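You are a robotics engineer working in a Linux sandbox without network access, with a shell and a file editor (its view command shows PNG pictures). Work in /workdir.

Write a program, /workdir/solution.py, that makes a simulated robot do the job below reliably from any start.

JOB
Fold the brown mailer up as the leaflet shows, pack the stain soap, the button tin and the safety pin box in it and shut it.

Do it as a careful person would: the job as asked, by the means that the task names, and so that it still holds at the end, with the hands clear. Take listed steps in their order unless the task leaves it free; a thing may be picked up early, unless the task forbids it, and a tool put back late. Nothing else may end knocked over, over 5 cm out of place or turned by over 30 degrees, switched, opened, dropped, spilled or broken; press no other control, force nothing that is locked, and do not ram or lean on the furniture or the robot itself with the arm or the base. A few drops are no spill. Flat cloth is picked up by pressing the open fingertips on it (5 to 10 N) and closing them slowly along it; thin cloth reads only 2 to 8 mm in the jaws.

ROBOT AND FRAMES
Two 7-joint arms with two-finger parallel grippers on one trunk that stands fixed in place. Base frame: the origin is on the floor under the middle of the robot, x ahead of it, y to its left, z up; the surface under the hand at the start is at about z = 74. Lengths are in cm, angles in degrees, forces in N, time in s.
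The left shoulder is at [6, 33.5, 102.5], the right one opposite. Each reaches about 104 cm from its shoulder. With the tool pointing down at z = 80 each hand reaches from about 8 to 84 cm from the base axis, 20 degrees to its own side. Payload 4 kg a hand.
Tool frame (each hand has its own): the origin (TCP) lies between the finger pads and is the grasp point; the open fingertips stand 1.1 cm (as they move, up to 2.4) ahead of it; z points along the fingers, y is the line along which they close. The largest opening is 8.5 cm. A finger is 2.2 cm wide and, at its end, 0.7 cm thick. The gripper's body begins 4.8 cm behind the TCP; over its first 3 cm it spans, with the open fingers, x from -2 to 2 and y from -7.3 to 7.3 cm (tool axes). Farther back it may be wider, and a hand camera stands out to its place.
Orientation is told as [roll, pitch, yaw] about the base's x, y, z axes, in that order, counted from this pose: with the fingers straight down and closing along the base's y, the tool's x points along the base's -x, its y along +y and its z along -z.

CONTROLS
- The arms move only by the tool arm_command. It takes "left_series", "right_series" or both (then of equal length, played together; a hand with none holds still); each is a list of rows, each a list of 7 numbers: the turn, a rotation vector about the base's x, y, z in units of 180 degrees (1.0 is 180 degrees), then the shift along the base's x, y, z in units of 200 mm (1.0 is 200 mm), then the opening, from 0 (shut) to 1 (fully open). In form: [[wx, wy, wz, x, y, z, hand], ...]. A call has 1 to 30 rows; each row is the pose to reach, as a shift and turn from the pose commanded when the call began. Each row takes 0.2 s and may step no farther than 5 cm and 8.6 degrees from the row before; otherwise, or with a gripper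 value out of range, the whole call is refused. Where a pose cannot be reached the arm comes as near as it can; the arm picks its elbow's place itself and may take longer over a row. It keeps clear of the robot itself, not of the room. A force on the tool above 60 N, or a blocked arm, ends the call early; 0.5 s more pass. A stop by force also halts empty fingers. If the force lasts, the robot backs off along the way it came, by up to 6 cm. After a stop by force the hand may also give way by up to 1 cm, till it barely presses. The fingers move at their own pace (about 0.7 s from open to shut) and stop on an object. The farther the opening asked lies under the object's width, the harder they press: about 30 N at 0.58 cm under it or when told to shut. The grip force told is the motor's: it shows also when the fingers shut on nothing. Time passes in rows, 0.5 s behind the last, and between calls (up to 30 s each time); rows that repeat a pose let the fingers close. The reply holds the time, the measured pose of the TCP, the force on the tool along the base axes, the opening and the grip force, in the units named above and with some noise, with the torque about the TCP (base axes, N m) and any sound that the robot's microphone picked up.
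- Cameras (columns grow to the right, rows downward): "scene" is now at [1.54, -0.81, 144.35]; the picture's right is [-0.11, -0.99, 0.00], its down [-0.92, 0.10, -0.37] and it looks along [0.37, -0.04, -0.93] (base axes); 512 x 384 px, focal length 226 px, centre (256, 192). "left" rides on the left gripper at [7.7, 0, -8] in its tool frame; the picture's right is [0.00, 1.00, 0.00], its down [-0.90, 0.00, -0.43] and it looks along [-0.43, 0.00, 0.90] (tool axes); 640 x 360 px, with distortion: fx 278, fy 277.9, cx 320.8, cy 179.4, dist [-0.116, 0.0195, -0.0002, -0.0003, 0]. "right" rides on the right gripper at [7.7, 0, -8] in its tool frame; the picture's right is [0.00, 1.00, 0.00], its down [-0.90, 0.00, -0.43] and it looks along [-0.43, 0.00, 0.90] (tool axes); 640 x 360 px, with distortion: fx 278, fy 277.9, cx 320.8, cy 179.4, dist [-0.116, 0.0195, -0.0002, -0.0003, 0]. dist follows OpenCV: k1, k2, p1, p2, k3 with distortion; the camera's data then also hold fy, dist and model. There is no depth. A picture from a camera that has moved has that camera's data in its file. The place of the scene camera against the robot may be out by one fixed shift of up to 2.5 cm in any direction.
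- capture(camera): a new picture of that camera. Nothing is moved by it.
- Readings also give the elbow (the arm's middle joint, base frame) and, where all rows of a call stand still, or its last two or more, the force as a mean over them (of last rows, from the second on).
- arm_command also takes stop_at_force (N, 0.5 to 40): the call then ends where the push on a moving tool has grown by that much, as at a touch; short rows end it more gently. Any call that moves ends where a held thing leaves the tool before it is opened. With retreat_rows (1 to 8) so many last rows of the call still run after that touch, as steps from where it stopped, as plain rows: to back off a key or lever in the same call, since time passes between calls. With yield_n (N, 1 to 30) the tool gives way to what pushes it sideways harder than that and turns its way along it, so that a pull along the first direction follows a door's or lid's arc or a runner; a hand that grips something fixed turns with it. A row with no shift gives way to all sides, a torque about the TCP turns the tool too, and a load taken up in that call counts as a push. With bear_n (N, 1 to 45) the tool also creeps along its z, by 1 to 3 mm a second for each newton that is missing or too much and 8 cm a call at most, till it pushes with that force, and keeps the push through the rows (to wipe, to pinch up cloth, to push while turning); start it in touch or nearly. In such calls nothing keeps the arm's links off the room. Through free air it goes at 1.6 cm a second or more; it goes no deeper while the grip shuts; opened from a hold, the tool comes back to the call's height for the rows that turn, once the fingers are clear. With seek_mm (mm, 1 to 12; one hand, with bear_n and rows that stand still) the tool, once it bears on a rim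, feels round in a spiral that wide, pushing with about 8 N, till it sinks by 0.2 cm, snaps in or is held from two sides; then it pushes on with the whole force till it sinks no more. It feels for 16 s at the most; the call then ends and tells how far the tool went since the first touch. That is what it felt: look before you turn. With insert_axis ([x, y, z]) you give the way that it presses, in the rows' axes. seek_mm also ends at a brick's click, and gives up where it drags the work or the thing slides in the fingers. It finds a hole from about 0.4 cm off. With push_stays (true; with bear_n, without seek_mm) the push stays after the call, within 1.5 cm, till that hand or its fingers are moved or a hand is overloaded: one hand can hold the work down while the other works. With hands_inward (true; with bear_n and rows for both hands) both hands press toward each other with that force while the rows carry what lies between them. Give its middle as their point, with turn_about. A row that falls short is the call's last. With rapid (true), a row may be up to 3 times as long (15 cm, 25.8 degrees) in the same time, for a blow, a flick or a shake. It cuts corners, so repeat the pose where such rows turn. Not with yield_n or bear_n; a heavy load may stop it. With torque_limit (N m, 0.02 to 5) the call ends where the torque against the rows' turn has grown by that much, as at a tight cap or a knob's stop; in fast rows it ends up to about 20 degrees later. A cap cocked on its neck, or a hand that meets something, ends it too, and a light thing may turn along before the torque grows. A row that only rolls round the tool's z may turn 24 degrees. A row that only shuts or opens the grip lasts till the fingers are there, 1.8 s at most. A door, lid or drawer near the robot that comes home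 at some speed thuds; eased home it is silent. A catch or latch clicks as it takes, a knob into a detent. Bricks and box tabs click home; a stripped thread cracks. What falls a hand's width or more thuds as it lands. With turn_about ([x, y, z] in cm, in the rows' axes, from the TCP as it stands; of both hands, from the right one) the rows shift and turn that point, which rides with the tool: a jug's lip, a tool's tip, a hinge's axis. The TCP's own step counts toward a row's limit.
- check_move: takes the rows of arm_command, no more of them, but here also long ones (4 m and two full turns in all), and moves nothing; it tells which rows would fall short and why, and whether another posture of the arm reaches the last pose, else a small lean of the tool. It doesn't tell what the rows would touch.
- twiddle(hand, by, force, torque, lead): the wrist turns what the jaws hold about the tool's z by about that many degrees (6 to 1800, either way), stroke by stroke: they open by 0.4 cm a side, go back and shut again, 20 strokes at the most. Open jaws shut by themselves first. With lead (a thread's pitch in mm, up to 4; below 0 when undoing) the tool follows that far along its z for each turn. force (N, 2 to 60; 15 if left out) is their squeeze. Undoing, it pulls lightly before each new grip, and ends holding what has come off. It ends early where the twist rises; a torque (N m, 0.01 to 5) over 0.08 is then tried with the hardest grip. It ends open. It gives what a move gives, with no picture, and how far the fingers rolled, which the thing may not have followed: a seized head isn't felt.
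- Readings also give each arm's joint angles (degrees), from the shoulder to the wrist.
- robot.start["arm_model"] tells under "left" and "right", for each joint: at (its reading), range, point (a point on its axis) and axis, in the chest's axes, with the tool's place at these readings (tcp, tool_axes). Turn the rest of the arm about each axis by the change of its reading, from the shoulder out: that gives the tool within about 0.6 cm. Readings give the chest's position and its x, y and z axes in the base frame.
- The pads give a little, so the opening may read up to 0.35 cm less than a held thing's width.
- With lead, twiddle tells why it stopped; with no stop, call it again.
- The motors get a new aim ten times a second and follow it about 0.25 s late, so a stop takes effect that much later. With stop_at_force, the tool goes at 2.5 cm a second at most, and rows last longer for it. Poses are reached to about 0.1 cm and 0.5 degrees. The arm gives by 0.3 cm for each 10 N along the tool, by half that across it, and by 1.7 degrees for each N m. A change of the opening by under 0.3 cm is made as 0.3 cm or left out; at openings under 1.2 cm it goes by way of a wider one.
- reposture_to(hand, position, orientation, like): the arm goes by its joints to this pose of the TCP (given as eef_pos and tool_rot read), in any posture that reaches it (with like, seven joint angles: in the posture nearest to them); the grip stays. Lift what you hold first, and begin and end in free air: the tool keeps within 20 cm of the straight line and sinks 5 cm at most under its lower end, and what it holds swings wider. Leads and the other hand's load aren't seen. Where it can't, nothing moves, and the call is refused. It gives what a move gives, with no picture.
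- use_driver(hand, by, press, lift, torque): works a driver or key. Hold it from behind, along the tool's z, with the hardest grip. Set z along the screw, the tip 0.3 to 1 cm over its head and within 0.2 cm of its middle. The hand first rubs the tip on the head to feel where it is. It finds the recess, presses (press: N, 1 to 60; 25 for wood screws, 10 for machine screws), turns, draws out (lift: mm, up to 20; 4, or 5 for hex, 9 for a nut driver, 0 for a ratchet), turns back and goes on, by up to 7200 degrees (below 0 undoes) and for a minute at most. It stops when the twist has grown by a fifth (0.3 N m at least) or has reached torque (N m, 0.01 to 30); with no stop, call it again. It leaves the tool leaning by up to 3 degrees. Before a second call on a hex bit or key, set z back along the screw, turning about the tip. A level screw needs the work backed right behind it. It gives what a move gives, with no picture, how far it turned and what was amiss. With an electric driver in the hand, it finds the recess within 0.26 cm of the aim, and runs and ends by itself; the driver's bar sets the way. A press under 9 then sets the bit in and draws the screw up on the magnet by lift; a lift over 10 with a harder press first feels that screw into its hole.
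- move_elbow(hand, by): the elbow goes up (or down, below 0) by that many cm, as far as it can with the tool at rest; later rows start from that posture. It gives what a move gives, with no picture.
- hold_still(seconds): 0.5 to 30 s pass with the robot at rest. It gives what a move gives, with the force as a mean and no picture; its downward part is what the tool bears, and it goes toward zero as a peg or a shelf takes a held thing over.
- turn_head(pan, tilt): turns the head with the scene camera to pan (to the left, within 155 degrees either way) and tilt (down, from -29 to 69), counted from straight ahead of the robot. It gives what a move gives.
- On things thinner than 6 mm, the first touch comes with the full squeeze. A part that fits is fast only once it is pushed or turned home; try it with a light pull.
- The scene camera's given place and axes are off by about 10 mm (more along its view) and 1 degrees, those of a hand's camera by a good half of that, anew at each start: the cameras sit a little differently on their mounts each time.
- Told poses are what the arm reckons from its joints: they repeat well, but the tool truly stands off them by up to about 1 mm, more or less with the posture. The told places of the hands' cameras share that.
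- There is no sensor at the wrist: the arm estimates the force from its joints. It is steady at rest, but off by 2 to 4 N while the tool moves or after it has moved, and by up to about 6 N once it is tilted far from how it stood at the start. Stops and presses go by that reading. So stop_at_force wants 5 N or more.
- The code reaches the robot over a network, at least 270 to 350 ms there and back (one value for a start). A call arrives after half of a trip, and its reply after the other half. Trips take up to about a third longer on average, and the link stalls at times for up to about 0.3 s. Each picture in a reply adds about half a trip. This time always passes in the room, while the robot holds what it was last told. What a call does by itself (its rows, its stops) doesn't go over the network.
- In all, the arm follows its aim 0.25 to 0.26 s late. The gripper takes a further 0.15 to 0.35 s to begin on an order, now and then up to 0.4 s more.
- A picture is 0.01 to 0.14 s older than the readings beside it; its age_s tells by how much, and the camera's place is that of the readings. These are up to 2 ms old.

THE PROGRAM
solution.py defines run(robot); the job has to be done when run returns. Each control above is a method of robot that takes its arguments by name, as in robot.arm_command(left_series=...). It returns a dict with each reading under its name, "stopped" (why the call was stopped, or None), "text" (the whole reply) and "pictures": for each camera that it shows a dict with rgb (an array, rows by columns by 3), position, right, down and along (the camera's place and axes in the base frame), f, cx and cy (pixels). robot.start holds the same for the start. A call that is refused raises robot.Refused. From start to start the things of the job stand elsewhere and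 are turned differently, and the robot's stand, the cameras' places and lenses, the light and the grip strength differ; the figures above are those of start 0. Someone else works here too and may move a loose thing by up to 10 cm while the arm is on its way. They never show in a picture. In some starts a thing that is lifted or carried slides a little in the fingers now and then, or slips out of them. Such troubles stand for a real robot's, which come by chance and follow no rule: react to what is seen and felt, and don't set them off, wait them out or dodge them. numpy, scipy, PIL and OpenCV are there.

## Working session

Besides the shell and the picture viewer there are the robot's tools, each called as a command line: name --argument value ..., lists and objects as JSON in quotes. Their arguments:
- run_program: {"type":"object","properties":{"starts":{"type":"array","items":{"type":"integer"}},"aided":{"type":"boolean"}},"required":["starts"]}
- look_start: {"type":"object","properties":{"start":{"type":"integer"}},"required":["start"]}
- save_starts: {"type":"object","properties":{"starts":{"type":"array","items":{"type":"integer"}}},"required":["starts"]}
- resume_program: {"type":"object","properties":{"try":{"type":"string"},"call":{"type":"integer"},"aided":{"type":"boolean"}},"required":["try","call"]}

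Start 0 reads:
time_s: 0.0
left_eef_pos: [42.93, 16.51, 106.83]
left_tool_rot: [0.0, 0.0, 0.0]
left_wrist_force: [0.0, 0.0, 0.0]
left_moment: [0.0, 0.0, 0.0]
left_gripper_width: 8.51
left_gripper_force: 0.0
left_joint angles: [-1.0, 16.0, -33.3, 86.4, 8.8, 80.2, 147.2]
left_elbow: [17.2, 33.81, 142.99]
right_eef_pos: [41.76, -19.26, 107.47]
right_tool_rot: [0.0, -0.1, -0.1]
right_wrist_force: [0.0, 0.0, 0.0]
right_moment: [0.0, 0.0, 0.0]
right_gripper_width: 8.51
right_gripper_force: 0.1
right_joint angles: [-17.4, 15.8, -50.3, 88.8, 12.2, 81.1, 146.3]
right_elbow: [16.2, -36.99, 143.11]
chest position: [0.01, -0.0, 102.49]
chest axes: [[1.0, -0.0004, 0.0], [0.0004, 1.0, 0.0], [0.0, 0.0, 1.0]]
head pan, tilt: [-6.4, 68.1]
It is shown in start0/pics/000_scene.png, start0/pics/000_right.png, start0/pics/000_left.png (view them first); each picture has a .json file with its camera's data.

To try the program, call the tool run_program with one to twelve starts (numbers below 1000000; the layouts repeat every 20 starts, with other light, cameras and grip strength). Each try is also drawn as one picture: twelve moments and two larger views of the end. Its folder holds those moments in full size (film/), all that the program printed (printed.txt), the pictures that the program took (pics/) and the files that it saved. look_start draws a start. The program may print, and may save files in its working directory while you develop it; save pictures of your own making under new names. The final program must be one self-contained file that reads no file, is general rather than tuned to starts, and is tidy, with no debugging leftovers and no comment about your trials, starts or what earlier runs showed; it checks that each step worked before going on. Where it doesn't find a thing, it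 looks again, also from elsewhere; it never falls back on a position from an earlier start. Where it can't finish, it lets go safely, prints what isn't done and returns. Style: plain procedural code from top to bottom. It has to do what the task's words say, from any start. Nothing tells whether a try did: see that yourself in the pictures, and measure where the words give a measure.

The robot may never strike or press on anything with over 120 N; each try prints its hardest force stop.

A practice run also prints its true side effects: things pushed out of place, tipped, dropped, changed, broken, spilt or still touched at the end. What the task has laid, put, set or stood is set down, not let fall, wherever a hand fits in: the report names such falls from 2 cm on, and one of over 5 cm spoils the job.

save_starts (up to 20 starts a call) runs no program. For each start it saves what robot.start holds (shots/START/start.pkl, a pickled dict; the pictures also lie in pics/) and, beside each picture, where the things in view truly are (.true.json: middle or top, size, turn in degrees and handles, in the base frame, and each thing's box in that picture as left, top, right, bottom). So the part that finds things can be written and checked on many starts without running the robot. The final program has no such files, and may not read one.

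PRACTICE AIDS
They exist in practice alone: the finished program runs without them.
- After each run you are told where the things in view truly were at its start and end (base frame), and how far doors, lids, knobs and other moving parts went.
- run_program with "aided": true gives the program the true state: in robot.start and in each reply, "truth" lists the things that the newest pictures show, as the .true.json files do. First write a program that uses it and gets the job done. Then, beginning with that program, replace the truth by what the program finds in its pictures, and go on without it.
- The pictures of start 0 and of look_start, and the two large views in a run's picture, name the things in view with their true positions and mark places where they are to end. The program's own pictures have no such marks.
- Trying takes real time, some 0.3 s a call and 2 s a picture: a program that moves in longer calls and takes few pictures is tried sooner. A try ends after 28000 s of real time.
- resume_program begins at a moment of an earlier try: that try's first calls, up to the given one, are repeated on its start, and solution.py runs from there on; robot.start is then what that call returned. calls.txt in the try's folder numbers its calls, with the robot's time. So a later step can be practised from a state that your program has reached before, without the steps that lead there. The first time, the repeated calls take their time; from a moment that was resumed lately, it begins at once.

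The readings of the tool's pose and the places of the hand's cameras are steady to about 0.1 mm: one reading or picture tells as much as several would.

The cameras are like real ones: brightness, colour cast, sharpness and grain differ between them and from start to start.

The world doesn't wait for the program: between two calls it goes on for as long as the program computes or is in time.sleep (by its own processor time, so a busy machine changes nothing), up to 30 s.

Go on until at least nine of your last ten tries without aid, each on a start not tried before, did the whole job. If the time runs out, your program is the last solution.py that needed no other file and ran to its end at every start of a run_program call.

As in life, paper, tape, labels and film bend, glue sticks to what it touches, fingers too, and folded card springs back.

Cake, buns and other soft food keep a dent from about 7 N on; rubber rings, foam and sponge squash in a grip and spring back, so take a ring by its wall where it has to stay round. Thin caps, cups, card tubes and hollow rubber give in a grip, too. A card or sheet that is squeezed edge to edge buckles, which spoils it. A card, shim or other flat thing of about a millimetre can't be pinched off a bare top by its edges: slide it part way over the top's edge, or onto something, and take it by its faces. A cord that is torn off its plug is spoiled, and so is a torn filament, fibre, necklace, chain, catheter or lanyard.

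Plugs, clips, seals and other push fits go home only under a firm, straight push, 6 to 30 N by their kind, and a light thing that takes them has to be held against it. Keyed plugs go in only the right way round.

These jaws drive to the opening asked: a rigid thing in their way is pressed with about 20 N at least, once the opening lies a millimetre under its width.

```bash
cd /workdir; ls -laR . | head -50; cat start0/pics/*.json; nproc; free -g; python3 -c "import cv2, scipy, numpy; print(cv2.__version__, scipy.__version__, numpy.__version__)"; pip list 2>/dev/null
```

```text
.:
total 16
drwxr-xr-x  4 agent agent 4096 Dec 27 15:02 .
drwxr-xr-x 22 root  root  4096 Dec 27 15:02 ..
drwxr-xr-x  2 agent agent 4096 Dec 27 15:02 pics
drwxr-xr-x  3 agent agent 4096 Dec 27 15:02 start0

./pics:
total 8
drwxr-xr-x 2 agent agent 4096 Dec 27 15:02 .
drwxr-xr-x 4 agent agent 4096 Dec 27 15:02 ..

./start0:
total 12
drwxr-xr-x 3 agent agent 4096 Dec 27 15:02 .
drwxr-xr-x 4 agent agent 4096 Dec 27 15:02 ..
drwxr-xr-x 2 agent agent 4096 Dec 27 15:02 pics

./start0/pics:
total 904
drwxr-xr-x 2 agent agent   4096 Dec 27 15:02 .
drwxr-xr-x 3 agent agent   4096 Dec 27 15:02 ..
-rw-r--r-- 1 agent agent    271 Jan  1  1970 000_left.json
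-rw-r--r-- 1 agent agent 310950 Jan  1  1970 000_left.png
-rw-r--r-- 1 agent agent    271 Jan  1  1970 000_right.json
-rw-r--r-- 1 agent agent 292085 Jan  1  1970 000_right.png
-rw-r--r-- 1 agent agent    196 Jan  1  1970 000_scene.json
-rw-r--r-- 1 agent agent 297691 Jan  1  1970 000_scene.png
{"position": [35.18, 16.41, 114.77], "right": [-0.0007, 1.0, -0.0007], "down": [0.903, 0.0009, 0.4296], "along": [0.4296, -0.0003, -0.903], "f": 278.0, "cx": 320.8, "cy": 179.4, "fy": 277.9, "dist": [-0.116, 0.0195, -0.0002, -0.0003, 0], "model": "radial", "age_s": 0.12}{"position": [34.17, -19.21, 115.5], "right": [-0.0, 1.0, -0.0005], "down": [0.9027, 0.0003, 0.4303], "along": [0.4303, -0.0004, -0.9027], "f": 278.0, "cx": 320.8, "cy": 179.4, "fy": 277.9, "dist": [-0.116, 0.0195, -0.0002, -0.0003, 0], "model": "radial", "age_s": 0.122}{"position": [1.54, -0.81, 144.35], "right": [-0.1122, -0.9937, 0.0], "down": [-0.9218, 0.1041, -0.3734], "along": [0.3711, -0.0419, -0.9277], "f": 225.9, "cx": 256.0, "cy": 192.0, "age_s": 0.117}2
               total        used        free      shared  buff/cache   available
Mem:               3           0           3           0           0           3
Swap:              0           0           0
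4.12.0 1.16.1 2.3.5
```

View /workdir/start0/pics/000_scene.png

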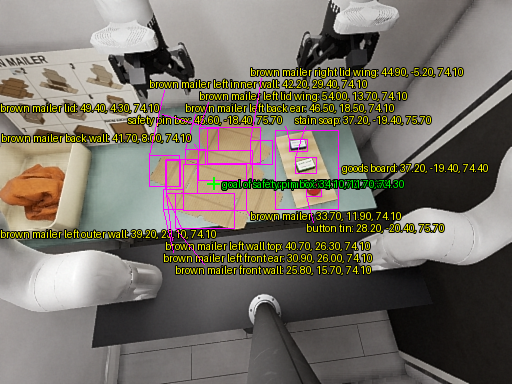

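View /workdir/start0/pics/000_right.png

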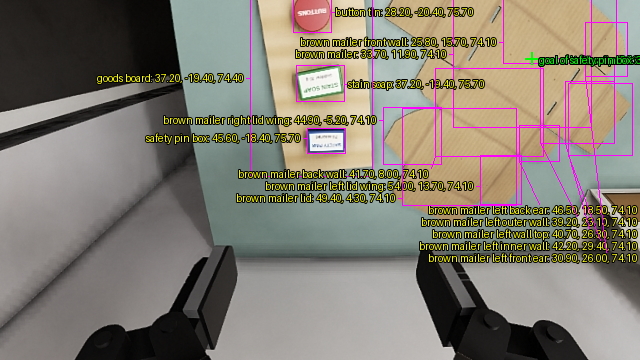

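View /workdir/start0/pics/000_left.png

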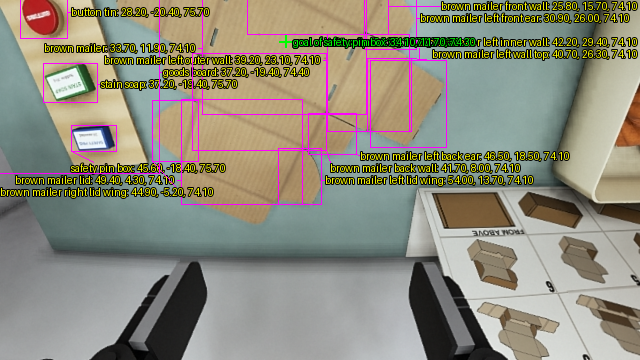

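save_starts --starts '[0,1,2,3,4,5,6,7,8,9,10,11,12,13,14,15,16,17,18,19]'

```text
shots/0: start.pkl, pics/000_scene.true.json, pics/000_right.true.json, pics/000_left.true.json
shots/1: start.pkl, pics/000_scene.true.json, pics/000_right.true.json, pics/000_left.true.json
shots/2: start.pkl, pics/000_scene.true.json, pics/000_right.true.json, pics/000_left.true.json
shots/3: start.pkl, pics/000_scene.true.json, pics/000_right.true.json, pics/000_left.true.json
shots/4: start.pkl, pics/000_scene.true.json, pics/000_right.true.json, pics/000_left.true.json
shots/5: start.pkl, pics/000_scene.true.json, pics/000_right.true.json, pics/000_left.true.json
shots/6: start.pkl, pics/000_scene.true.json, pics/000_right.true.json, pics/000_left.true.json
shots/7: start.pkl, pics/000_scene.true.json, pics/000_right.true.json, pics/000_left.true.json
shots/8: start.pkl, pics/000_scene.true.json, pics/000_right.true.json, pics/000_left.true.json
shots/9: start.pkl, pics/000_scene.true.json, pics/000_right.true.json, pics/000_left.true.json
shots/10: start.pkl, pics/000_scene.true.json, pics/000_right.true.json, pics/000_left.true.json
shots/11: start.pkl, pics/000_scene.true.json, pics/000_right.true.json, pics/000_left.true.json
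shots/12: start.pkl, pics/000_scene.true.json, pics/000_right.true.json, pics/000_left.true.json
shots/13: start.pkl, pics/000_scene.true.json, pics/000_right.true.json, pics/000_left.true.json
shots/14: start.pkl, pics/000_scene.true.json, pics/000_right.true.json, pics/000_left.true.json
shots/15: start.pkl, pics/000_scene.true.json, pics/000_right.true.json, pics/000_left.true.json
shots/16: start.pkl, pics/000_scene.true.json, pics/000_right.true.json, pics/000_left.true.json
shots/17: start.pkl, pics/000_scene.true.json, pics/000_right.true.json, pics/000_left.true.json
shots/18: start.pkl, pics/000_scene.true.json, pics/000_right.true.json, pics/000_left.true.json
shots/19: start.pkl, pics/000_scene.true.json, pics/000_right.true.json, pics/000_left.true.json
```

```bash
cd /workdir; ls shots/0/pics; cat shots/0/pics/000_scene.true.json; echo; python3 -c "
import pickle
d=pickle.load(open('shots/0/start.pkl','rb'))
for k,v in d.items():
    if k=='pictures':
        for c,p in v.items():
            print(c,{a:(b if a!='rgb' else b.shape) for a,b in p.items()})
    else: print(k,v)
"
```

```text
000_left.json
000_left.png
000_left.true.json
000_right.json
000_right.png
000_right.true.json
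000_scene.json
000_scene.png
000_scene.true.json
{"time_s": 0.0, "things": [{"name": "brown mailer", "centre": [33.7, 11.9, 74.1], "size": [18.6, 11.3, 0.3], "yaw": -116.0, "tilt": 0, "foot_top_z": [74.0, 74.3], "box": [183, 164, 246, 210]}, {"name": "stain soap", "centre": [37.2, -19.4, 75.7], "size": [6.2, 3.8, 1.7], "yaw": -80.0, "tilt": 0, "foot_top_z": [74.9, 76.6], "box": [295, 157, 316, 173]}, {"name": "brown mailer inside", "top": [34.1, 11.7, 74.3], "size": [14.2, 8.6], "yaw": -116.0}, {"name": "button tin", "centre": [28.2, -20.4, 75.7], "size": [4.8, 4.8, 1.7], "yaw": -84.0, "tilt": 0, "foot_top_z": [74.9, 76.6], "box": [306, 181, 321, 196]}, {"name": "safety pin box", "centre": [45.6, -18.4, 75.7], "size": [5.6, 3.4, 1.6], "yaw": -89.0, "tilt": 0, "foot_top_z": [74.9, 76.5], "box": [289, 139, 307, 151]}, {"name": "brown mailer left back ear", "centre": [46.5, 18.5, 74.1], "handles": [[47.0, 20.4, 74.1]], "moves": "turns", "axis": [0.9, -0.44, 0.0], "pivot": [45.6, 16.1, 74.1], "now": 0.0, "shut_open": [90.0, 0.0], "box": [185, 149, 205, 164]}, {"name": "goods board", "centre": [37.2, -19.4, 74.4], "size": [14.0, 28.0, 0.9], "yaw": -84.0, "tilt": 0, "foot_top_z": [74.0, 74.9], "box": [275, 130, 338, 209]}, {"name": "brown mailer left outer wall", "centre": [39.2, 23.1, 74.1], "moves": "turns", "axis": [0.9, -0.44, 0.0], "pivot": [37.8, 20.3, 74.1], "now": -0.0, "shut_open": [90.0, 0.0], "box": [166, 159, 197, 193]}, {"name": "brown mailer back wall", "centre": [41.7, 8.0, 74.1], "moves": "turns", "axis": [-0.44, -0.9, 0.0], "pivot": [38.8, 9.4, 74.1], "now": -0.0, "shut_open": [90.0, 0.0], "box": [198, 150, 252, 180]}, {"name": "brown mailer left wall top", "centre": [40.7, 26.3, 74.1], "moves": "turns", "axis": [0.9, -0.44, 0.0], "pivot": [40.5, 26.0, 74.1],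 "now": 0.0, "shut_open": [90.0, 0.0], "box": [165, 160, 180, 186]}, {"name": "brown mailer left lid wing", "centre": [54.0, 13.7, 74.1], "handles": [[56.0, 15.3, 74.1]], "moves": "turns", "axis": [0.9, -0.44, 0.0], "pivot": [52.8, 11.7, 74.1], "now": 0.0, "shut_open": [90.0, 0.0], "box": [199, 128, 218, 150]}, {"name": "brown mailer left inner wall", "centre": [42.2, 29.4, 74.1], "handles": [[43.2, 31.5, 74.1]], "moves": "turns", "axis": [0.9, -0.44, 0.0], "pivot": [40.8, 26.6, 74.1], "now": 0.0, "shut_open": [90.0, 0.0], "box": [149, 155, 179, 186]}, {"name": "brown mailer lid", "centre": [49.4, 4.3, 74.1], "moves": "turns", "axis": [-0.44, -0.9, 0.0], "pivot": [44.5, 6.7, 74.1], "now": -0.0, "shut_open": [90.0, 0.0], "box": [207, 127, 260, 163]}, {"name": "brown mailer left front ear", "centre": [30.9, 26.0, 74.1], "handles": [[32.1, 27.6, 74.1]], "moves": "turns", "axis": [0.9, -0.44, 0.0], "pivot": [29.6, 23.8, 74.1], "now": -0.0, "shut_open": [90.0, 0.0], "box": [163, 189, 183, 209]}, {"name": "brown mailer right lid wing", "centre": [44.9, -5.2, 74.1], "handles": [[44.9, -7.7, 74.1]], "moves": "turns", "axis": [-0.9, 0.44, 0.0], "pivot": [45.7, -3.0, 74.1], "now": 0.0, "shut_open": [90.0, 0.0], "box": [250, 140, 272, 164]}, {"name": "brown mailer front wall", "centre": [25.8, 15.7, 74.1], "moves": "turns", "axis": [0.44, 0.9, 0.0], "pivot": [28.6, 14.3, 74.1], "now": 0.0, "shut_open": [90.0, 0.0], "box": [175, 193, 234, 228]}]}
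stopped None
text time_s: 0.0
left_eef_pos: [42.93, 16.51, 106.83]
left_tool_rot: [0.0, 0.0, 0.0]
left_wrist_force: [0.0, 0.0, 0.0]
left_moment: [0.0, 0.0, 0.0]
left_gripper_width: 8.51
left_gripper_force: 0.0
left_joint angles: [-1.0, 16.0, -33.3, 86.4, 8.8, 80.2, 147.2]
left_elbow: [17.2, 33.81, 142.99]
right_eef_pos: [41.76, -19.26, 107.47]
right_tool_rot: [0.0, -0.1, -0.1]
right_wrist_force: [0.0, 0.0, 0.0]
right_moment: [0.0, 0.0, 0.0]
right_gripper_width: 8.51
right_gripper_force: 0.1
right_joint angles: [-17.4, 15.8, -50.3, 88.8, 12.2, 81.1, 146.3]
right_elbow: [16.2, -36.99, 143.11]
chest position: [0.01, -0.0, 102.49]
chest axes: [[1.0, -0.0004, 0.0], [0.0004, 1.0, 0.0], [0.0, 0.0, 1.0]]
head pan, tilt: [-6.4, 68.1]
time_s 0.0
left_eef_pos [42.93, 16.51, 106.83]
left_tool_rot [0.0, 0.0, 0.0]
left_wrist_force [0.0, 0.0, 0.0]
left_moment [0.0, 0.0, 0.0]
left_gripper_width 8.51
left_gripper_force 0.0
left_joint angles [-1.0, 16.0, -33.3, 86.4, 8.8, 80.2, 147.2]
left_elbow [17.2, 33.81, 142.99]
right_eef_pos [41.76, -19.26, 107.47]
right_tool_rot [0.0, -0.1, -0.1]
right_wrist_force [0.0, 0.0, 0.0]
right_moment [0.0, 0.0, 0.0]
right_gripper_width 8.51
right_gripper_force 0.1
right_joint angles [-17.4, 15.8, -50.3, 88.8, 12.2, 81.1, 146.3]
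right_elbow [16.2, -36.99, 143.11]
chest position [0.01, -0.0, 102.49]
chest axes [[1.0, -0.0004, 0.0], [0.0004, 1.0, 0.0], [0.0, 0.0, 1.0]]
head pan, tilt [-6.4, 68.1]
scene {'position': array([  1.54,  -0.81, 144.35]), 'right': array([-0.1122, -0.9937,  0.    ]), 'down': array([-0.9218,  0.1041, -0.3734]), 'along': array([ 0.3711, -0.0419, -0.9277]), 'f': 225.9, 'cx': 256.0, 'cy': 192.0, 'age_s': 0.117, 'rgb': (384, 512, 3)}
right {'position': array([ 34.17, -19.21, 115.5 ]), 'right': array([-0.e+00,  1.e+00, -5.e-04]), 'down': array([9.027e-01, 3.000e-04, 4.303e-01]), 'along': array([ 4.303e-01, -4.000e-04, -9.027e-01]), 'f': 278.0, 'cx': 320.8, 'cy': 179.4, 'fy': 277.9, 'dist': array([-0.116 ,  0.0195, -0.0002, -0.0003,  0.    ]), 'model': 'radial', 'age_s': 0.122, 'rgb': (360, 640, 3)}
left {'position': array([ 35.18,  16.41, 114.77]), 'right': array([-7.e-04,  1.e+00, -7.e-04]), 'down': array([9.030e-01, 9.000e-04, 4.296e-01]), 'along': array([ 4.296e-01, -3.000e-04, -9.030e-01]), 'f': 278.0, 'cx': 320.8, 'cy': 179.4, 'fy': 277.9, 'dist': array([-0.116 ,  0.0195, -0.0002, -0.0003,  0.    ]), 'model': 'radial', 'age_s': 0.12, 'rgb': (360, 640, 3)}
arm_model {'left': {'at': [-1.0, 15.98, -33.3, 86.44, 8.82, 80.22, 147.23], 'range': [[-175.0, 175.0], [-126.0, 126.0], [-175.0, 175.0], [2.0, 145.0], [-175.0, 175.0], [-117.0, 117.0], [-175.0, 175.0]], 'point': [[6.0, 33.0, -12.84], [5.99, 33.54, 0.0], [11.77, 34.28, 20.23], [17.23, 33.84, 40.55], [34.18, 22.18, 37.1], [42.94, 16.51, 35.3], [42.93, 16.5, 18.56]], 'axis': [[0.0, 0.0, -1.0], [-0.0174, 0.9998, 0.0], [0.2752, 0.0048, 0.9614], [0.5131, 0.8449, -0.1511], [0.8286, -0.5335, -0.1699], [0.5414, 0.8408, 0.0], [0.0, 0.0, -1.0]], 'slides': [False, False, False, False, False, False, False], 'tcp': [42.93, 16.5, 4.35],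 'tool_axes': [[-1.0, 0.0001, 0.0], [0.0001, 1.0, 0.0], [0.0, 0.0, -1.0]]}, 'right': {'at': [-17.43, 15.76, -50.25, 88.8, 12.22, 81.12, 146.32], 'range': [[-175.0, 175.0], [-126.0, 126.0], [-175.0, 175.0], [2.0, 145.0], [-175.0, 175.0], [-117.0, 117.0], [-175.0, 175.0]], 'point': [[6.0, -33.0, -12.84], [5.84, -33.51, 0.0], [11.1, -35.83, 20.25], [16.22, -37.01, 40.63], [33.04, -25.08, 37.56], [41.75, -19.26, 35.94], [41.76, -19.24, 19.19]], 'axis': [[0.0, 0.0, 1.0], [0.2996, 0.9541, 0.0], [-0.2591, 0.0814, -0.9624], [-0.5144, 0.8317, 0.2088], [-0.8227, -0.5473, 0.1534], [-0.554, 0.8326, -0.0003], [-0.001, -0.0002, 1.0]], 'slides': [False, False, False, False, False, False, False], 'tcp': [41.77, -19.24, 4.99], 'tool_axes': [[-1.0, 0.0007, -0.001], [0.0007, 1.0, 0.0002], [0.001, 0.0002, -1.0]]}}
```

```bash
cd /workdir; mkdir -p v; python3 -c "
import cv2,numpy as np
ims=[cv2.imread(f'shots/{i}/pics/000_scene.png')[20:260] for i in range(20)]
for k in range(2):
    rows=[np.hstack(ims[k*10+r*3:k*10+min(r*3+3,10)]+[np.zeros_like(ims[0])]*(2 if r==3 else 0)) for r in range(4)]
    cv2.imwrite(f'v/all{k}.png',np.vstack(rows))
"
```

```text
(no output)
```

View /workdir/v/all0.png

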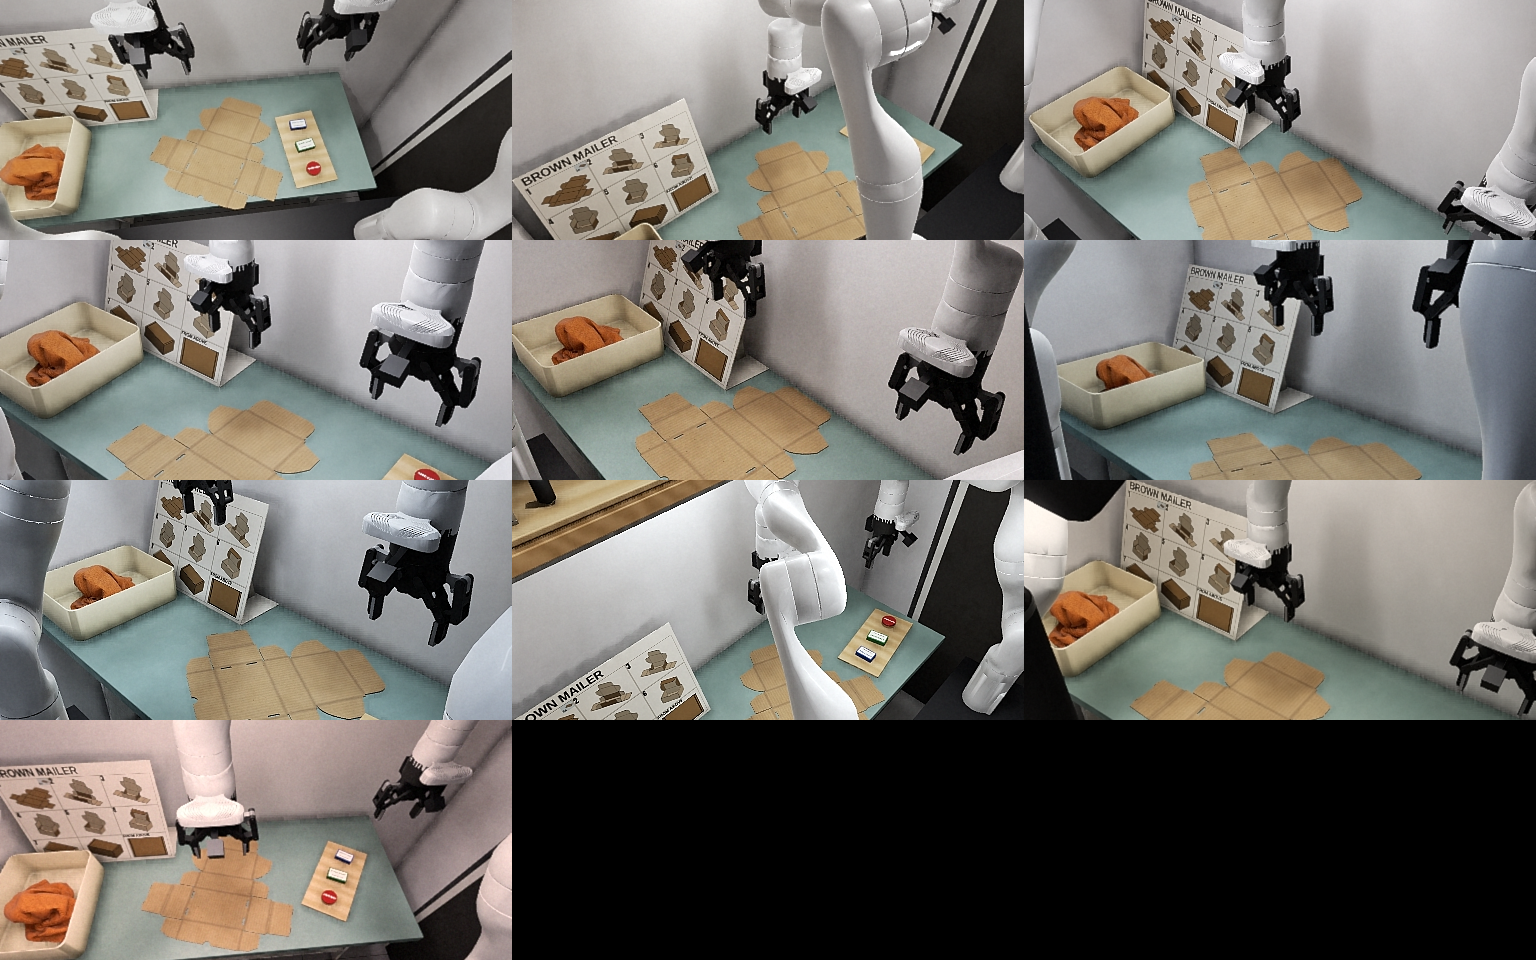

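View /workdir/v/all1.png

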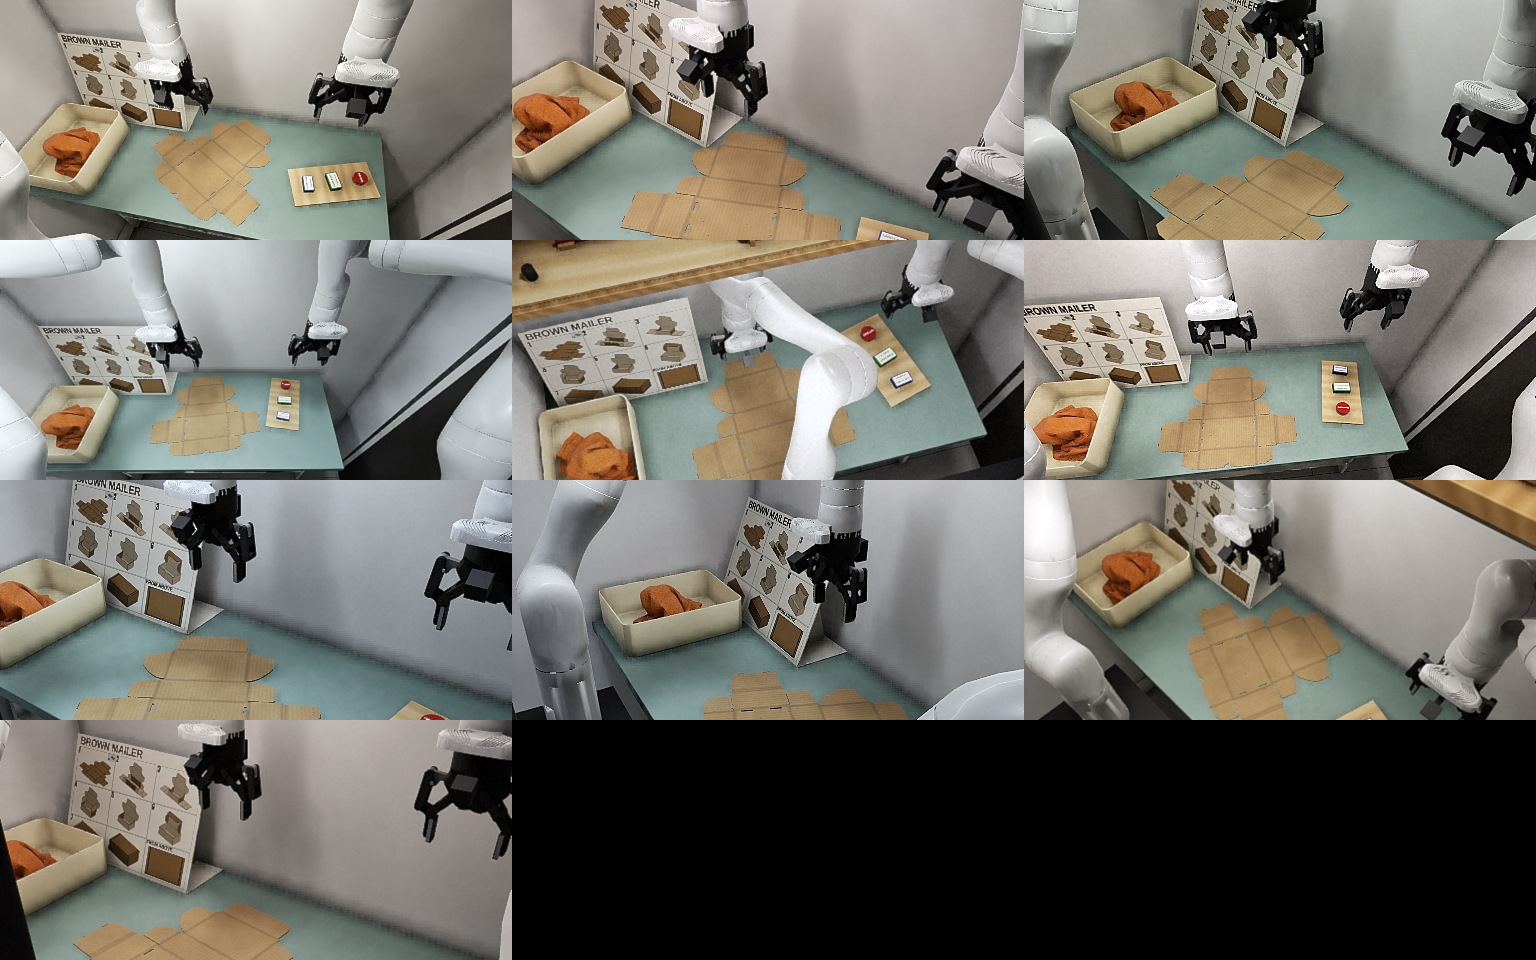

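```bash
cd /workdir; cat > tab.py <<'E'
import json,pickle,glob,numpy as np
for i in range(20):
    T={}
    for c in ['scene','left','right']:
        for t in json.load(open(f'shots/{i}/pics/000_{c}.true.json'))['things']:
            T[t['name']]=t
    d=pickle.load(open(f'shots/{i}/start.pkl','rb'))
    print('==',i,d['left_eef_pos'],d['left_tool_rot'],d['right_eef_pos'],d['right_tool_rot'],d['chest position'],d['head pan, tilt'], d['pictures']['scene']['position'],d['pictures']['scene']['f'],d['pictures']['left']['f'],d['pictures']['left'].get('dist'))
    for n,t in T.items():
        if 'size' in t: print('   ',n,t.get('centre',t.get('top')),t['size'],t['yaw'])
E
python3 tab.py
```

```text
== 0 [42.93, 16.51, 106.83] [0.0, 0.0, 0.0] [41.76, -19.26, 107.47] [0.0, -0.1, -0.1] [0.01, -0.0, 102.49] [-6.4, 68.1] [  1.54  -0.81 144.35] 225.9 278.0 [-0.116   0.0195 -0.0002 -0.0003  0.    ]
    brown mailer [33.7, 11.9, 74.1] [18.6, 11.3, 0.3] -116.0
    stain soap [37.2, -19.4, 75.7] [6.2, 3.8, 1.7] -80.0
    brown mailer inside [34.1, 11.7, 74.3] [14.2, 8.6] -116.0
    button tin [28.2, -20.4, 75.7] [4.8, 4.8, 1.7] -84.0
    safety pin box [45.6, -18.4, 75.7] [5.6, 3.4, 1.6] -89.0
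    goods board [37.2, -19.4, 74.4] [14.0, 28.0, 0.9] -84.0Traceback (most recent call last):
  File "/workdir/tab.py", line 8, in <module>
    print('==',i,d['left_eef_pos'],d['left_tool_rot'],d['right_eef_pos'],d['right_tool_rot'],d['chest position'],d['head pan, tilt'], d['pictures']['scene']['position'],d['pictures']['scene']['f'],d['pictures']['left']['f'],d['pictures']['left'].get('dist'))
                                                                                                                 ~^^^^^^^^^^^^^^^^^^
KeyError: 'head pan, tilt'
```

```bash
cd /workdir; sed -i "s/d\['head pan, tilt'\]/d.get('head pan, tilt')/" tab.py; python3 tab.py; python3 -c "
import pickle
d=pickle.load(open('shots/1/start.pkl','rb'));print(d['text']); print(d['arm_model'])"
```

```text
== 0 [42.93, 16.51, 106.83] [0.0, 0.0, 0.0] [41.76, -19.26, 107.47] [0.0, -0.1, -0.1] [0.01, -0.0, 102.49] [-6.4, 68.1] [  1.54  -0.81 144.35] 225.9 278.0 [-0.116   0.0195 -0.0002 -0.0003  0.    ]
    brown mailer [33.7, 11.9, 74.1] [18.6, 11.3, 0.3] -116.0
    stain soap [37.2, -19.4, 75.7] [6.2, 3.8, 1.7] -80.0
    brown mailer inside [34.1, 11.7, 74.3] [14.2, 8.6] -116.0
    button tin [28.2, -20.4, 75.7] [4.8, 4.8, 1.7] -84.0
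    safety pin box [45.6, -18.4, 75.7] [5.6, 3.4, 1.6] -89.0
    goods board [37.2, -19.4, 74.4] [14.0, 28.0, 0.9] -84.0
== 1 [48.79, 24.02, 101.9] [0.0, -0.1, 0.0] [43.37, -15.08, 108.26] [0.1, 0.0, 0.0] [0.0, -0.01, 102.48] None [ -4.36  69.34 163.91] 385.4 278.0 [-0.116   0.0195 -0.0002 -0.0003  0.    ]
    brown mailer [36.4, 20.8, 74.1] [18.6, 11.3, 0.3] -105.0
    stain soap [42.1, -16.6, 75.7] [6.2, 3.8, 1.7] -78.0
    brown mailer inside [36.8, 20.7, 74.3] [14.2, 8.6] -105.0
    button tin [33.2, -17.9, 75.7] [4.8, 4.8, 1.7] -82.0
    safety pin box [50.6, -15.5, 75.7] [5.6, 3.4, 1.6] -87.0
    goods board [42.1, -16.6, 74.4] [14.0, 28.0, 0.9] -82.0
== 2 [53.3, 10.63, 100.78] [0.0, 0.0, -0.1] [52.89, -33.7, 99.18] [0.0, -0.1, -0.1] [0.02, 0.0, 102.46] None [  4.28 -33.66 157.8 ] 422.9 278.0 [-0.116   0.0195 -0.0002 -0.0003  0.    ]
    brown mailer [46.0, 11.9, 74.1] [18.6, 11.3, 0.3] -116.0
    stain soap [47.5, -25.9, 75.7] [6.2, 3.8, 1.7] -120.0
    brown mailer inside [46.4, 11.7, 74.3] [14.2, 8.6] -116.0
    button tin [40.1, -20.8, 75.7] [4.8, 4.8, 1.7] -124.0
    safety pin box [54.6, -30.7, 75.7] [5.6, 3.4, 1.6] -129.0
    goods board [47.5, -25.9, 74.4] [14.0, 28.0, 0.9] -124.0
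== 3 [50.62, 19.73, 99.04] [0.0, 0.0, 0.0] [42.68, -17.03, 106.19] [0.0, -0.1, 0.0] [0.01, -0.0, 102.48] None [ -9.92 -31.36 151.09] 524.3 278.0 [-0.116   0.0195 -0.0002 -0.0003  0.    ]
    brown mailer [34.6, 15.7, 74.1] [18.6, 11.3, 0.3] -92.0
    stain soap [51.9, -18.0, 75.7] [6.2, 3.8, 1.7] 92.0
    brown mailer inside [35.0, 15.7, 74.3] [14.2, 8.6] -92.0
    button tin [60.9, -18.3, 75.7] [4.8, 4.8, 1.7] 88.0
    safety pin box [43.4, -17.7, 75.7] [5.6, 3.4, 1.6] 83.0
    goods board [51.9, -18.0, 74.4] [14.0, 28.0, 0.9] 88.0
== 4 [49.59, 22.16, 103.66] [0.0, 0.0, 0.0] [50.56, -19.88, 101.29] [0.0, 0.0, 0.1] [-0.02, 0.0, 102.48] None [ -0.95 -38.49 143.58] 468.2 278.0 [-0.116   0.0195 -0.0002 -0.0003  0.    ]
    brown mailer [40.2, 17.8, 74.1] [18.6, 11.3, 0.3] -91.0
    stain soap [49.2, -18.9, 75.7] [6.2, 3.8, 1.7] -93.0
    brown mailer inside [40.6, 17.8, 74.3] [14.2, 8.6] -91.0
    button tin [40.3, -17.9, 75.7] [4.8, 4.8, 1.7] -97.0
    safety pin box [57.6, -19.9, 75.7] [5.6, 3.4, 1.6] -102.0
    goods board [49.2, -18.9, 74.4] [14.0, 28.0, 0.9] -97.0
== 5 [51.0, 18.69, 100.62] [-0.1, 0.0, 0.0] [42.6, -17.11, 106.29] [0.0, 0.0, 0.1] [-0.01, -0.0, 102.49] None [-17.5  -43.38 124.99] 527.5 278.0 [-0.116   0.0195 -0.0002 -0.0003  0.    ]
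    brown mailer [37.0, 12.6, 74.1] [18.6, 11.3, 0.3] -113.0
    stain soap [47.7, -18.2, 75.7] [6.2, 3.8, 1.7] -99.0
    brown mailer inside [37.4, 12.4, 74.3] [14.2, 8.6] -113.0
    button tin [38.9, -16.2, 75.7] [4.8, 4.8, 1.7] -103.0
    safety pin box [56.0, -20.1, 75.7] [5.6, 3.4, 1.6] -108.0
    goods board [47.7, -18.2, 74.4] [14.0, 28.0, 0.9] -103.0
== 6 [48.65, 39.51, 107.42] [0.0, 0.0, -0.1] [45.52, -6.74, 104.34] [0.2, 0.0, -0.1] [0.01, -0.01, 102.48] None [ -7.16 -31.95 139.46] 469.0 278.0 [-0.116   0.0195 -0.0002 -0.0003  0.    ]
    brown mailer [44.3, 23.7, 74.2] [18.6, 11.3, 0.3] -120.0
    stain soap [42.0, -6.6, 75.8] [6.2, 3.8, 1.7] 100.0
    brown mailer inside [44.6, 23.5, 74.3] [14.2, 8.6] -120.0
    button tin [50.9, -5.6, 75.8] [4.8, 4.8, 1.7] 96.0
    safety pin box [33.5, -7.5, 75.8] [5.6, 3.4, 1.6] 91.0
    goods board [42.0, -6.6, 74.5] [14.0, 28.0, 0.9] 96.0
== 7 [54.28, 2.25, 106.29] [0.0, 0.0, 0.0] [49.69, -38.25, 99.41] [0.0, 0.0, 0.0] [0.02, -0.02, 102.48] None [  4.28  55.03 168.11] 388.7 278.0 [-0.116   0.0195 -0.0002 -0.0003  0.    ]
    brown mailer [38.9, 4.3, 74.1] [18.6, 11.3, 0.3] -113.0
    stain soap [40.6, -32.3, 75.7] [6.2, 3.8, 1.7] 13.0
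    brown mailer inside [39.2, 4.1, 74.3] [14.2, 8.6] -113.0
    button tin [42.0, -41.2, 75.7] [4.8, 4.8, 1.7] 9.0
    safety pin box [39.3, -23.9, 75.7] [5.6, 3.4, 1.6] 4.0
    goods board [40.6, -32.3, 74.4] [14.0, 28.0, 0.9] 9.0
== 8 [50.47, 20.25, 98.19] [0.0, 0.0, 0.0] [49.13, -23.28, 100.52] [0.0, -0.1, -0.1] [-0.0, -0.0, 102.49] None [-14.07 -29.07 158.47] 527.5 278.0 [-0.116   0.0195 -0.0002 -0.0003  0.    ]
    brown mailer [34.5, 20.9, 74.1] [18.6, 11.3, 0.3] -91.0
    stain soap [46.8, -16.3, 75.7] [6.2, 3.8, 1.7] 23.0
    brown mailer inside [34.9, 20.8, 74.3] [14.2, 8.6] -91.0
    button tin [49.7, -24.8, 75.7] [4.8, 4.8, 1.7] 19.0
    safety pin box [44.0, -8.2, 75.7] [5.6, 3.4, 1.6] 14.0
    goods board [46.8, -16.3, 74.4] [14.0, 28.0, 0.9] 19.0
== 9 [37.32, 4.77, 103.57] [0.0, -0.1, -0.1] [49.27, -38.69, 98.77] [0.0, -0.1, 0.0] [-0.01, -0.01, 102.47] [-4.7, 59.4] [  3.14  -0.71 145.55] 256.4 278.0 [-0.116   0.0195 -0.0002 -0.0003  0.    ]
    brown mailer [39.8, 9.0, 74.1] [18.6, 11.3, 0.3] -106.0
    stain soap [47.1, -29.6, 75.7] [6.2, 3.8, 1.7] -117.0
    brown mailer inside [40.2, 8.9, 74.3] [14.2, 8.6] -106.0
    button tin [39.4, -25.0, 75.7] [4.8, 4.8, 1.7] -121.0
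    safety pin box [54.4, -33.9, 75.7] [5.6, 3.4, 1.6] -126.0
    goods board [47.1, -29.6, 74.4] [14.0, 28.0, 0.9] -121.0
== 10 [47.35, 26.69, 101.07] [0.0, 0.0, -0.1] [44.69, -10.69, 107.52] [0.0, 0.1, 0.0] [0.02, 0.01, 102.47] [10.5, 57.8] [  3.31   1.64 145.81] 245.8 278.0 [-0.116   0.0195 -0.0002 -0.0003  0.    ]
    brown mailer [43.7, 26.6, 74.1] [18.6, 11.3, 0.3] -122.0
    stain soap [48.4, -17.4, 75.7] [6.2, 3.8, 1.7] 22.0
    brown mailer inside [44.0, 26.4, 74.3] [14.2, 8.6] -122.0
    button tin [51.1, -25.9, 75.7] [4.8, 4.8, 1.7] 18.0
    safety pin box [45.8, -9.3, 75.7] [5.6, 3.4, 1.6] 13.0
== 11 [50.34, 20.56, 102.9] [0.0, -0.1, 0.0] [49.49, -22.44, 102.11] [0.0, -0.1, 0.0] [0.0, 0.0, 102.5] None [  0.31 -23.39 153.32] 460.2 278.0 [-0.116   0.0195 -0.0002 -0.0003  0.    ]
    brown mailer [46.3, 18.6, 74.1] [18.6, 11.3, 0.3] -64.0
    stain soap [52.4, -13.6, 75.7] [6.2, 3.8, 1.7] -68.0
    brown mailer inside [46.7, 18.8, 74.3] [14.2, 8.6] -64.0
    button tin [43.8, -16.4, 75.7] [4.8, 4.8, 1.7] -72.0
    safety pin box [60.4, -11.0, 75.7] [5.6, 3.4, 1.6] -77.0
    goods board [52.4, -13.6, 74.4] [14.0, 28.0, 0.9] -72.0
== 12 [49.92, 21.44, 106.1] [0.0, 0.0, 0.0] [51.18, -18.31, 102.32] [0.0, -0.1, -0.1] [0.01, -0.01, 102.49] None [ -9.47 -39.07 150.45] 510.8 278.0 [-0.116   0.0195 -0.0002 -0.0003  0.    ]
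    brown mailer [34.3, 19.8, 74.1] [18.6, 11.3, 0.3] -83.0
    stain soap [47.8, -19.1, 75.7] [6.2, 3.8, 1.7] 65.0
    brown mailer inside [34.7, 19.8, 74.3] [14.2, 8.6] -83.0
    button tin [55.7, -23.4, 75.7] [4.8, 4.8, 1.7] 61.0
    safety pin box [40.4, -15.1, 75.7] [5.6, 3.4, 1.6] 56.0
    goods board [47.8, -19.1, 74.4] [14.0, 28.0, 0.9] 61.0
== 13 [49.66, 22.13, 103.53] [0.0, 0.0, 0.0] [51.01, -18.56, 103.34] [0.0, 0.1, -0.1] [-0.01, -0.01, 102.48] [-0.8, 56.6] [ 3.65e+00 -1.30e-01  1.46e+02] 194.2 278.0 [-0.116   0.0195 -0.0002 -0.0003  0.    ]
    brown mailer [43.2, 19.5, 74.1] [18.6, 11.3, 0.3] -83.0
    stain soap [55.7, -14.7, 75.7] [6.2, 3.8, 1.7] 86.0
    brown mailer inside [43.6, 19.6, 74.3] [14.2, 8.6] -83.0
    button tin [64.6, -16.0, 75.7] [4.8, 4.8, 1.7] 82.0
    safety pin box [47.3, -13.4, 75.7] [5.6, 3.4, 1.6] 77.0
    goods board [55.7, -14.7, 74.4] [14.0, 28.0, 0.9] 82.0
== 14 [53.33, 32.99, 100.58] [0.0, 0.0, 0.0] [53.59, -9.14, 101.95] [0.0, 0.0, -0.1] [-0.0, 0.02, 102.49] None [ -5.78  43.34 211.95] 527.5 278.0 [-0.116   0.0195 -0.0002 -0.0003  0.    ]
    brown mailer [36.8, 29.0, 74.1] [18.6, 11.3, 0.3] -88.0
    stain soap [54.5, -9.3, 75.7] [6.2, 3.8, 1.7] 109.0
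    brown mailer inside [37.2, 29.0, 74.3] [14.2, 8.6] -88.0
    button tin [63.1, -7.0, 75.7] [4.8, 4.8, 1.7] 105.0
    safety pin box [46.2, -11.5, 75.7] [5.6, 3.4, 1.6] 100.0
    goods board [54.5, -9.3, 74.4] [14.0, 28.0, 0.9] 105.0
== 15 [45.41, 7.32, 103.93] [0.0, -0.1, -0.1] [47.08, -27.15, 106.34] [0.0, 0.0, -0.1] [0.01, -0.01, 102.48] [-7.1, 58.3] [  3.29  -1.11 145.72] 236.4 278.0 [-0.116   0.0195 -0.0002 -0.0003  0.    ]
    brown mailer [37.6, 12.8, 74.1] [18.6, 11.3, 0.3] -92.0
    stain soap [50.4, -28.5, 75.7] [6.2, 3.8, 1.7] -97.0
    brown mailer inside [38.0, 12.8, 74.3] [14.2, 8.6] -92.0
    button tin [41.5, -26.8, 75.7] [4.8, 4.8, 1.7] -101.0
    safety pin box [58.7, -30.2, 75.7] [5.6, 3.4, 1.6] -106.0
    goods board [50.4, -28.5, 74.4] [14.0, 28.0, 0.9] -101.0
== 16 [50.13, 20.84, 98.72] [0.0, 0.0, 0.0] [49.31, -22.79, 101.18] [0.0, -0.1, -0.1] [-0.0, 0.0, 102.47] None [-17.93 -33.6  138.  ] 527.5 278.0 [-0.116   0.0195 -0.0002 -0.0003  0.    ]
    brown mailer [38.3, 17.8, 74.1] [18.6, 11.3, 0.3] -60.0
    stain soap [49.7, -17.3, 75.7] [6.2, 3.8, 1.7] 83.0
    brown mailer inside [38.6, 18.0, 74.3] [14.2, 8.6] -60.0
    button tin [58.6, -19.0, 75.7] [4.8, 4.8, 1.7] 79.0
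    safety pin box [41.4, -15.7, 75.7] [5.6, 3.4, 1.6] 74.0
    goods board [49.7, -17.3, 74.4] [14.0, 28.0, 0.9] 79.0
== 17 [51.66, 16.67, 97.34] [0.0, 0.0, -0.1] [54.55, -30.95, 99.22] [0.0, 0.0, -0.1] [0.01, 0.02, 102.48] None [ -3.75 -52.05 137.86] 527.5 278.0 [-0.116   0.0195 -0.0002 -0.0003  0.    ]
    brown mailer [37.0, 14.8, 74.1] [18.6, 11.3, 0.3] -112.0
    stain soap [48.6, -22.1, 75.7] [6.2, 3.8, 1.7] -103.0
    brown mailer inside [37.3, 14.6, 74.3] [14.2, 8.6] -112.0
    button tin [40.0, -19.4, 75.7] [4.8, 4.8, 1.7] -107.0
    safety pin box [56.7, -24.6, 75.7] [5.6, 3.4, 1.6] -112.0
    goods board [48.6, -22.1, 74.4] [14.0, 28.0, 0.9] -107.0
== 18 [49.54, 22.13, 102.81] [-0.1, 0.0, 0.0] [47.94, -25.57, 103.12] [0.0, 0.0, 0.0] [-0.01, -0.0, 102.47] None [  3.99 -26.5  168.55] 400.4 278.0 [-0.116   0.0195 -0.0002 -0.0003  0.    ]
    brown mailer [39.8, 20.8, 74.1] [18.6, 11.3, 0.3] -112.0
    stain soap [45.0, -23.5, 75.7] [6.2, 3.8, 1.7] -14.0
    brown mailer inside [40.2, 20.7, 74.3] [14.2, 8.6] -112.0
    button tin [42.2, -32.1, 75.7] [4.8, 4.8, 1.7] -18.0
    safety pin box [47.6, -15.4, 75.7] [5.6, 3.4, 1.6] -23.0
    goods board [45.0, -23.5, 74.4] [14.0, 28.0, 0.9] -18.0
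== 19 [51.18, 18.38, 100.44] [0.0, 0.0, 0.1] [48.22, -25.06, 106.6] [0.0, -0.1, -0.1] [0.01, 0.0, 102.47] None [-22.41 -39.9  137.86] 527.5 278.0 [-0.116   0.0195 -0.0002 -0.0003  0.    ]
    brown mailer [30.4, 16.8, 74.1] [18.6, 11.3, 0.3] -97.0
    stain soap [39.7, -19.0, 75.7] [6.2, 3.8, 1.7] 82.0
    brown mailer inside [30.8, 16.7, 74.3] [14.2, 8.6] -97.0
    button tin [48.5, -20.9, 75.7] [4.8, 4.8, 1.7] 78.0
    safety pin box [31.4, -17.2, 75.7] [5.6, 3.4, 1.6] 73.0
    goods board [39.7, -19.0, 74.4] [14.0, 28.0, 0.9] 78.0
time_s: 0.0
left_eef_pos: [48.79, 24.02, 101.9]
left_tool_rot: [0.0, -0.1, 0.0]
left_wrist_force: [0.0, 0.0, 0.0]
left_moment: [0.0, 0.0, 0.0]
left_gripper_width: 8.51
left_gripper_force: 0.0
left_joint angles: [-8.0, 21.5, -28.1, 87.7, 10.4, 73.3, 158.5]
left_elbow: [20.91, 35.7, 141.7]
right_eef_pos: [43.37, -15.08, 108.26]
right_tool_rot: [0.1, 0.0, 0.0]
right_wrist_force: [0.0, 0.0, 0.0]
right_moment: [0.0, 0.0, 0.0]
right_gripper_width: 8.51
right_gripper_force: 0.1
right_joint angles: [-4.0, 18.6, -41.6, 82.2, 12.3, 83.7, 142.6]
right_elbow: [18.91, -34.6, 142.5]
chest position: [0.0, -0.01, 102.48]
chest axes: [[1.0, -0.0004, 0.0], [0.0004, 1.0, 0.0], [0.0, 0.0, 1.0]]
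{'left': {'at': [-7.96, 21.52, -28.1, 87.7, 10.41, 73.3, 158.49], 'range': [[-175.0, 175.0], [-126.0, 126.0], [-175.0, 175.0], [2.0, 145.0], [-175.0, 175.0], [-117.0, 117.0], [-175.0, 175.0]], 'point': [[6.0, 33.0, -12.84], [5.93, 33.53, 0.0], [13.48, 35.23, 19.57], [20.93, 35.71, 39.25], [39.32, 27.81, 33.4], [48.76, 24.08, 30.37], [48.77, 24.06, 13.62]], 'axis': [[0.0, 0.0, -1.0], [-0.1385, 0.9904, 0.0], [0.3634, 0.0508, 0.9303], [0.3118, 0.9343, -0.1728], [0.8918, -0.3505, -0.2861], [0.3659, 0.9307, 0.0002], [0.0013, -0.0002, -1.0]], 'slides': [False, False, False, False, False, False, False], 'tcp': [48.79, 24.05, -0.58], 'tool_axes': [[-1.0, -0.0009, -0.0013], [-0.0009, 1.0, -0.0002], [0.0013, -0.0002, -1.0]]}, 'right': {'at': [-4.04, 18.64, -41.64, 82.25, 12.29, 83.72, 142.59], 'range': [[-175.0, 175.0], [-126.0, 126.0], [-175.0, 175.0], [2.0, 145.0], [-175.0, 175.0], [-117.0, 117.0], [-175.0, 175.0]], 'point': [[6.0, -33.0, -12.84], [5.96, -33.54, 0.0], [12.62, -34.65, 19.93], [18.96, -34.61, 40.01], [35.05, -21.52, 37.87], [43.4, -15.1, 36.72], [43.39, -15.07, 19.97]], 'axis': [[0.0, 0.0, 1.0], [0.0704, 0.9975, 0.0], [-0.3188, 0.0225, -0.9476], [-0.5754, 0.7898, 0.2123], [-0.7893, -0.6043, 0.1088], [-0.6078, 0.7941, 0.0007], [0.0, -0.0009, 1.0]], 'slides': [False, False, False, False, False, False, False], 'tcp': [43.39, -15.06, 5.77], 'tool_axes': [[-1.0, -0.0003, 0.0], [-0.0003, 1.0, 0.0009], [0.0, 0.0009, -1.0]]}}
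```

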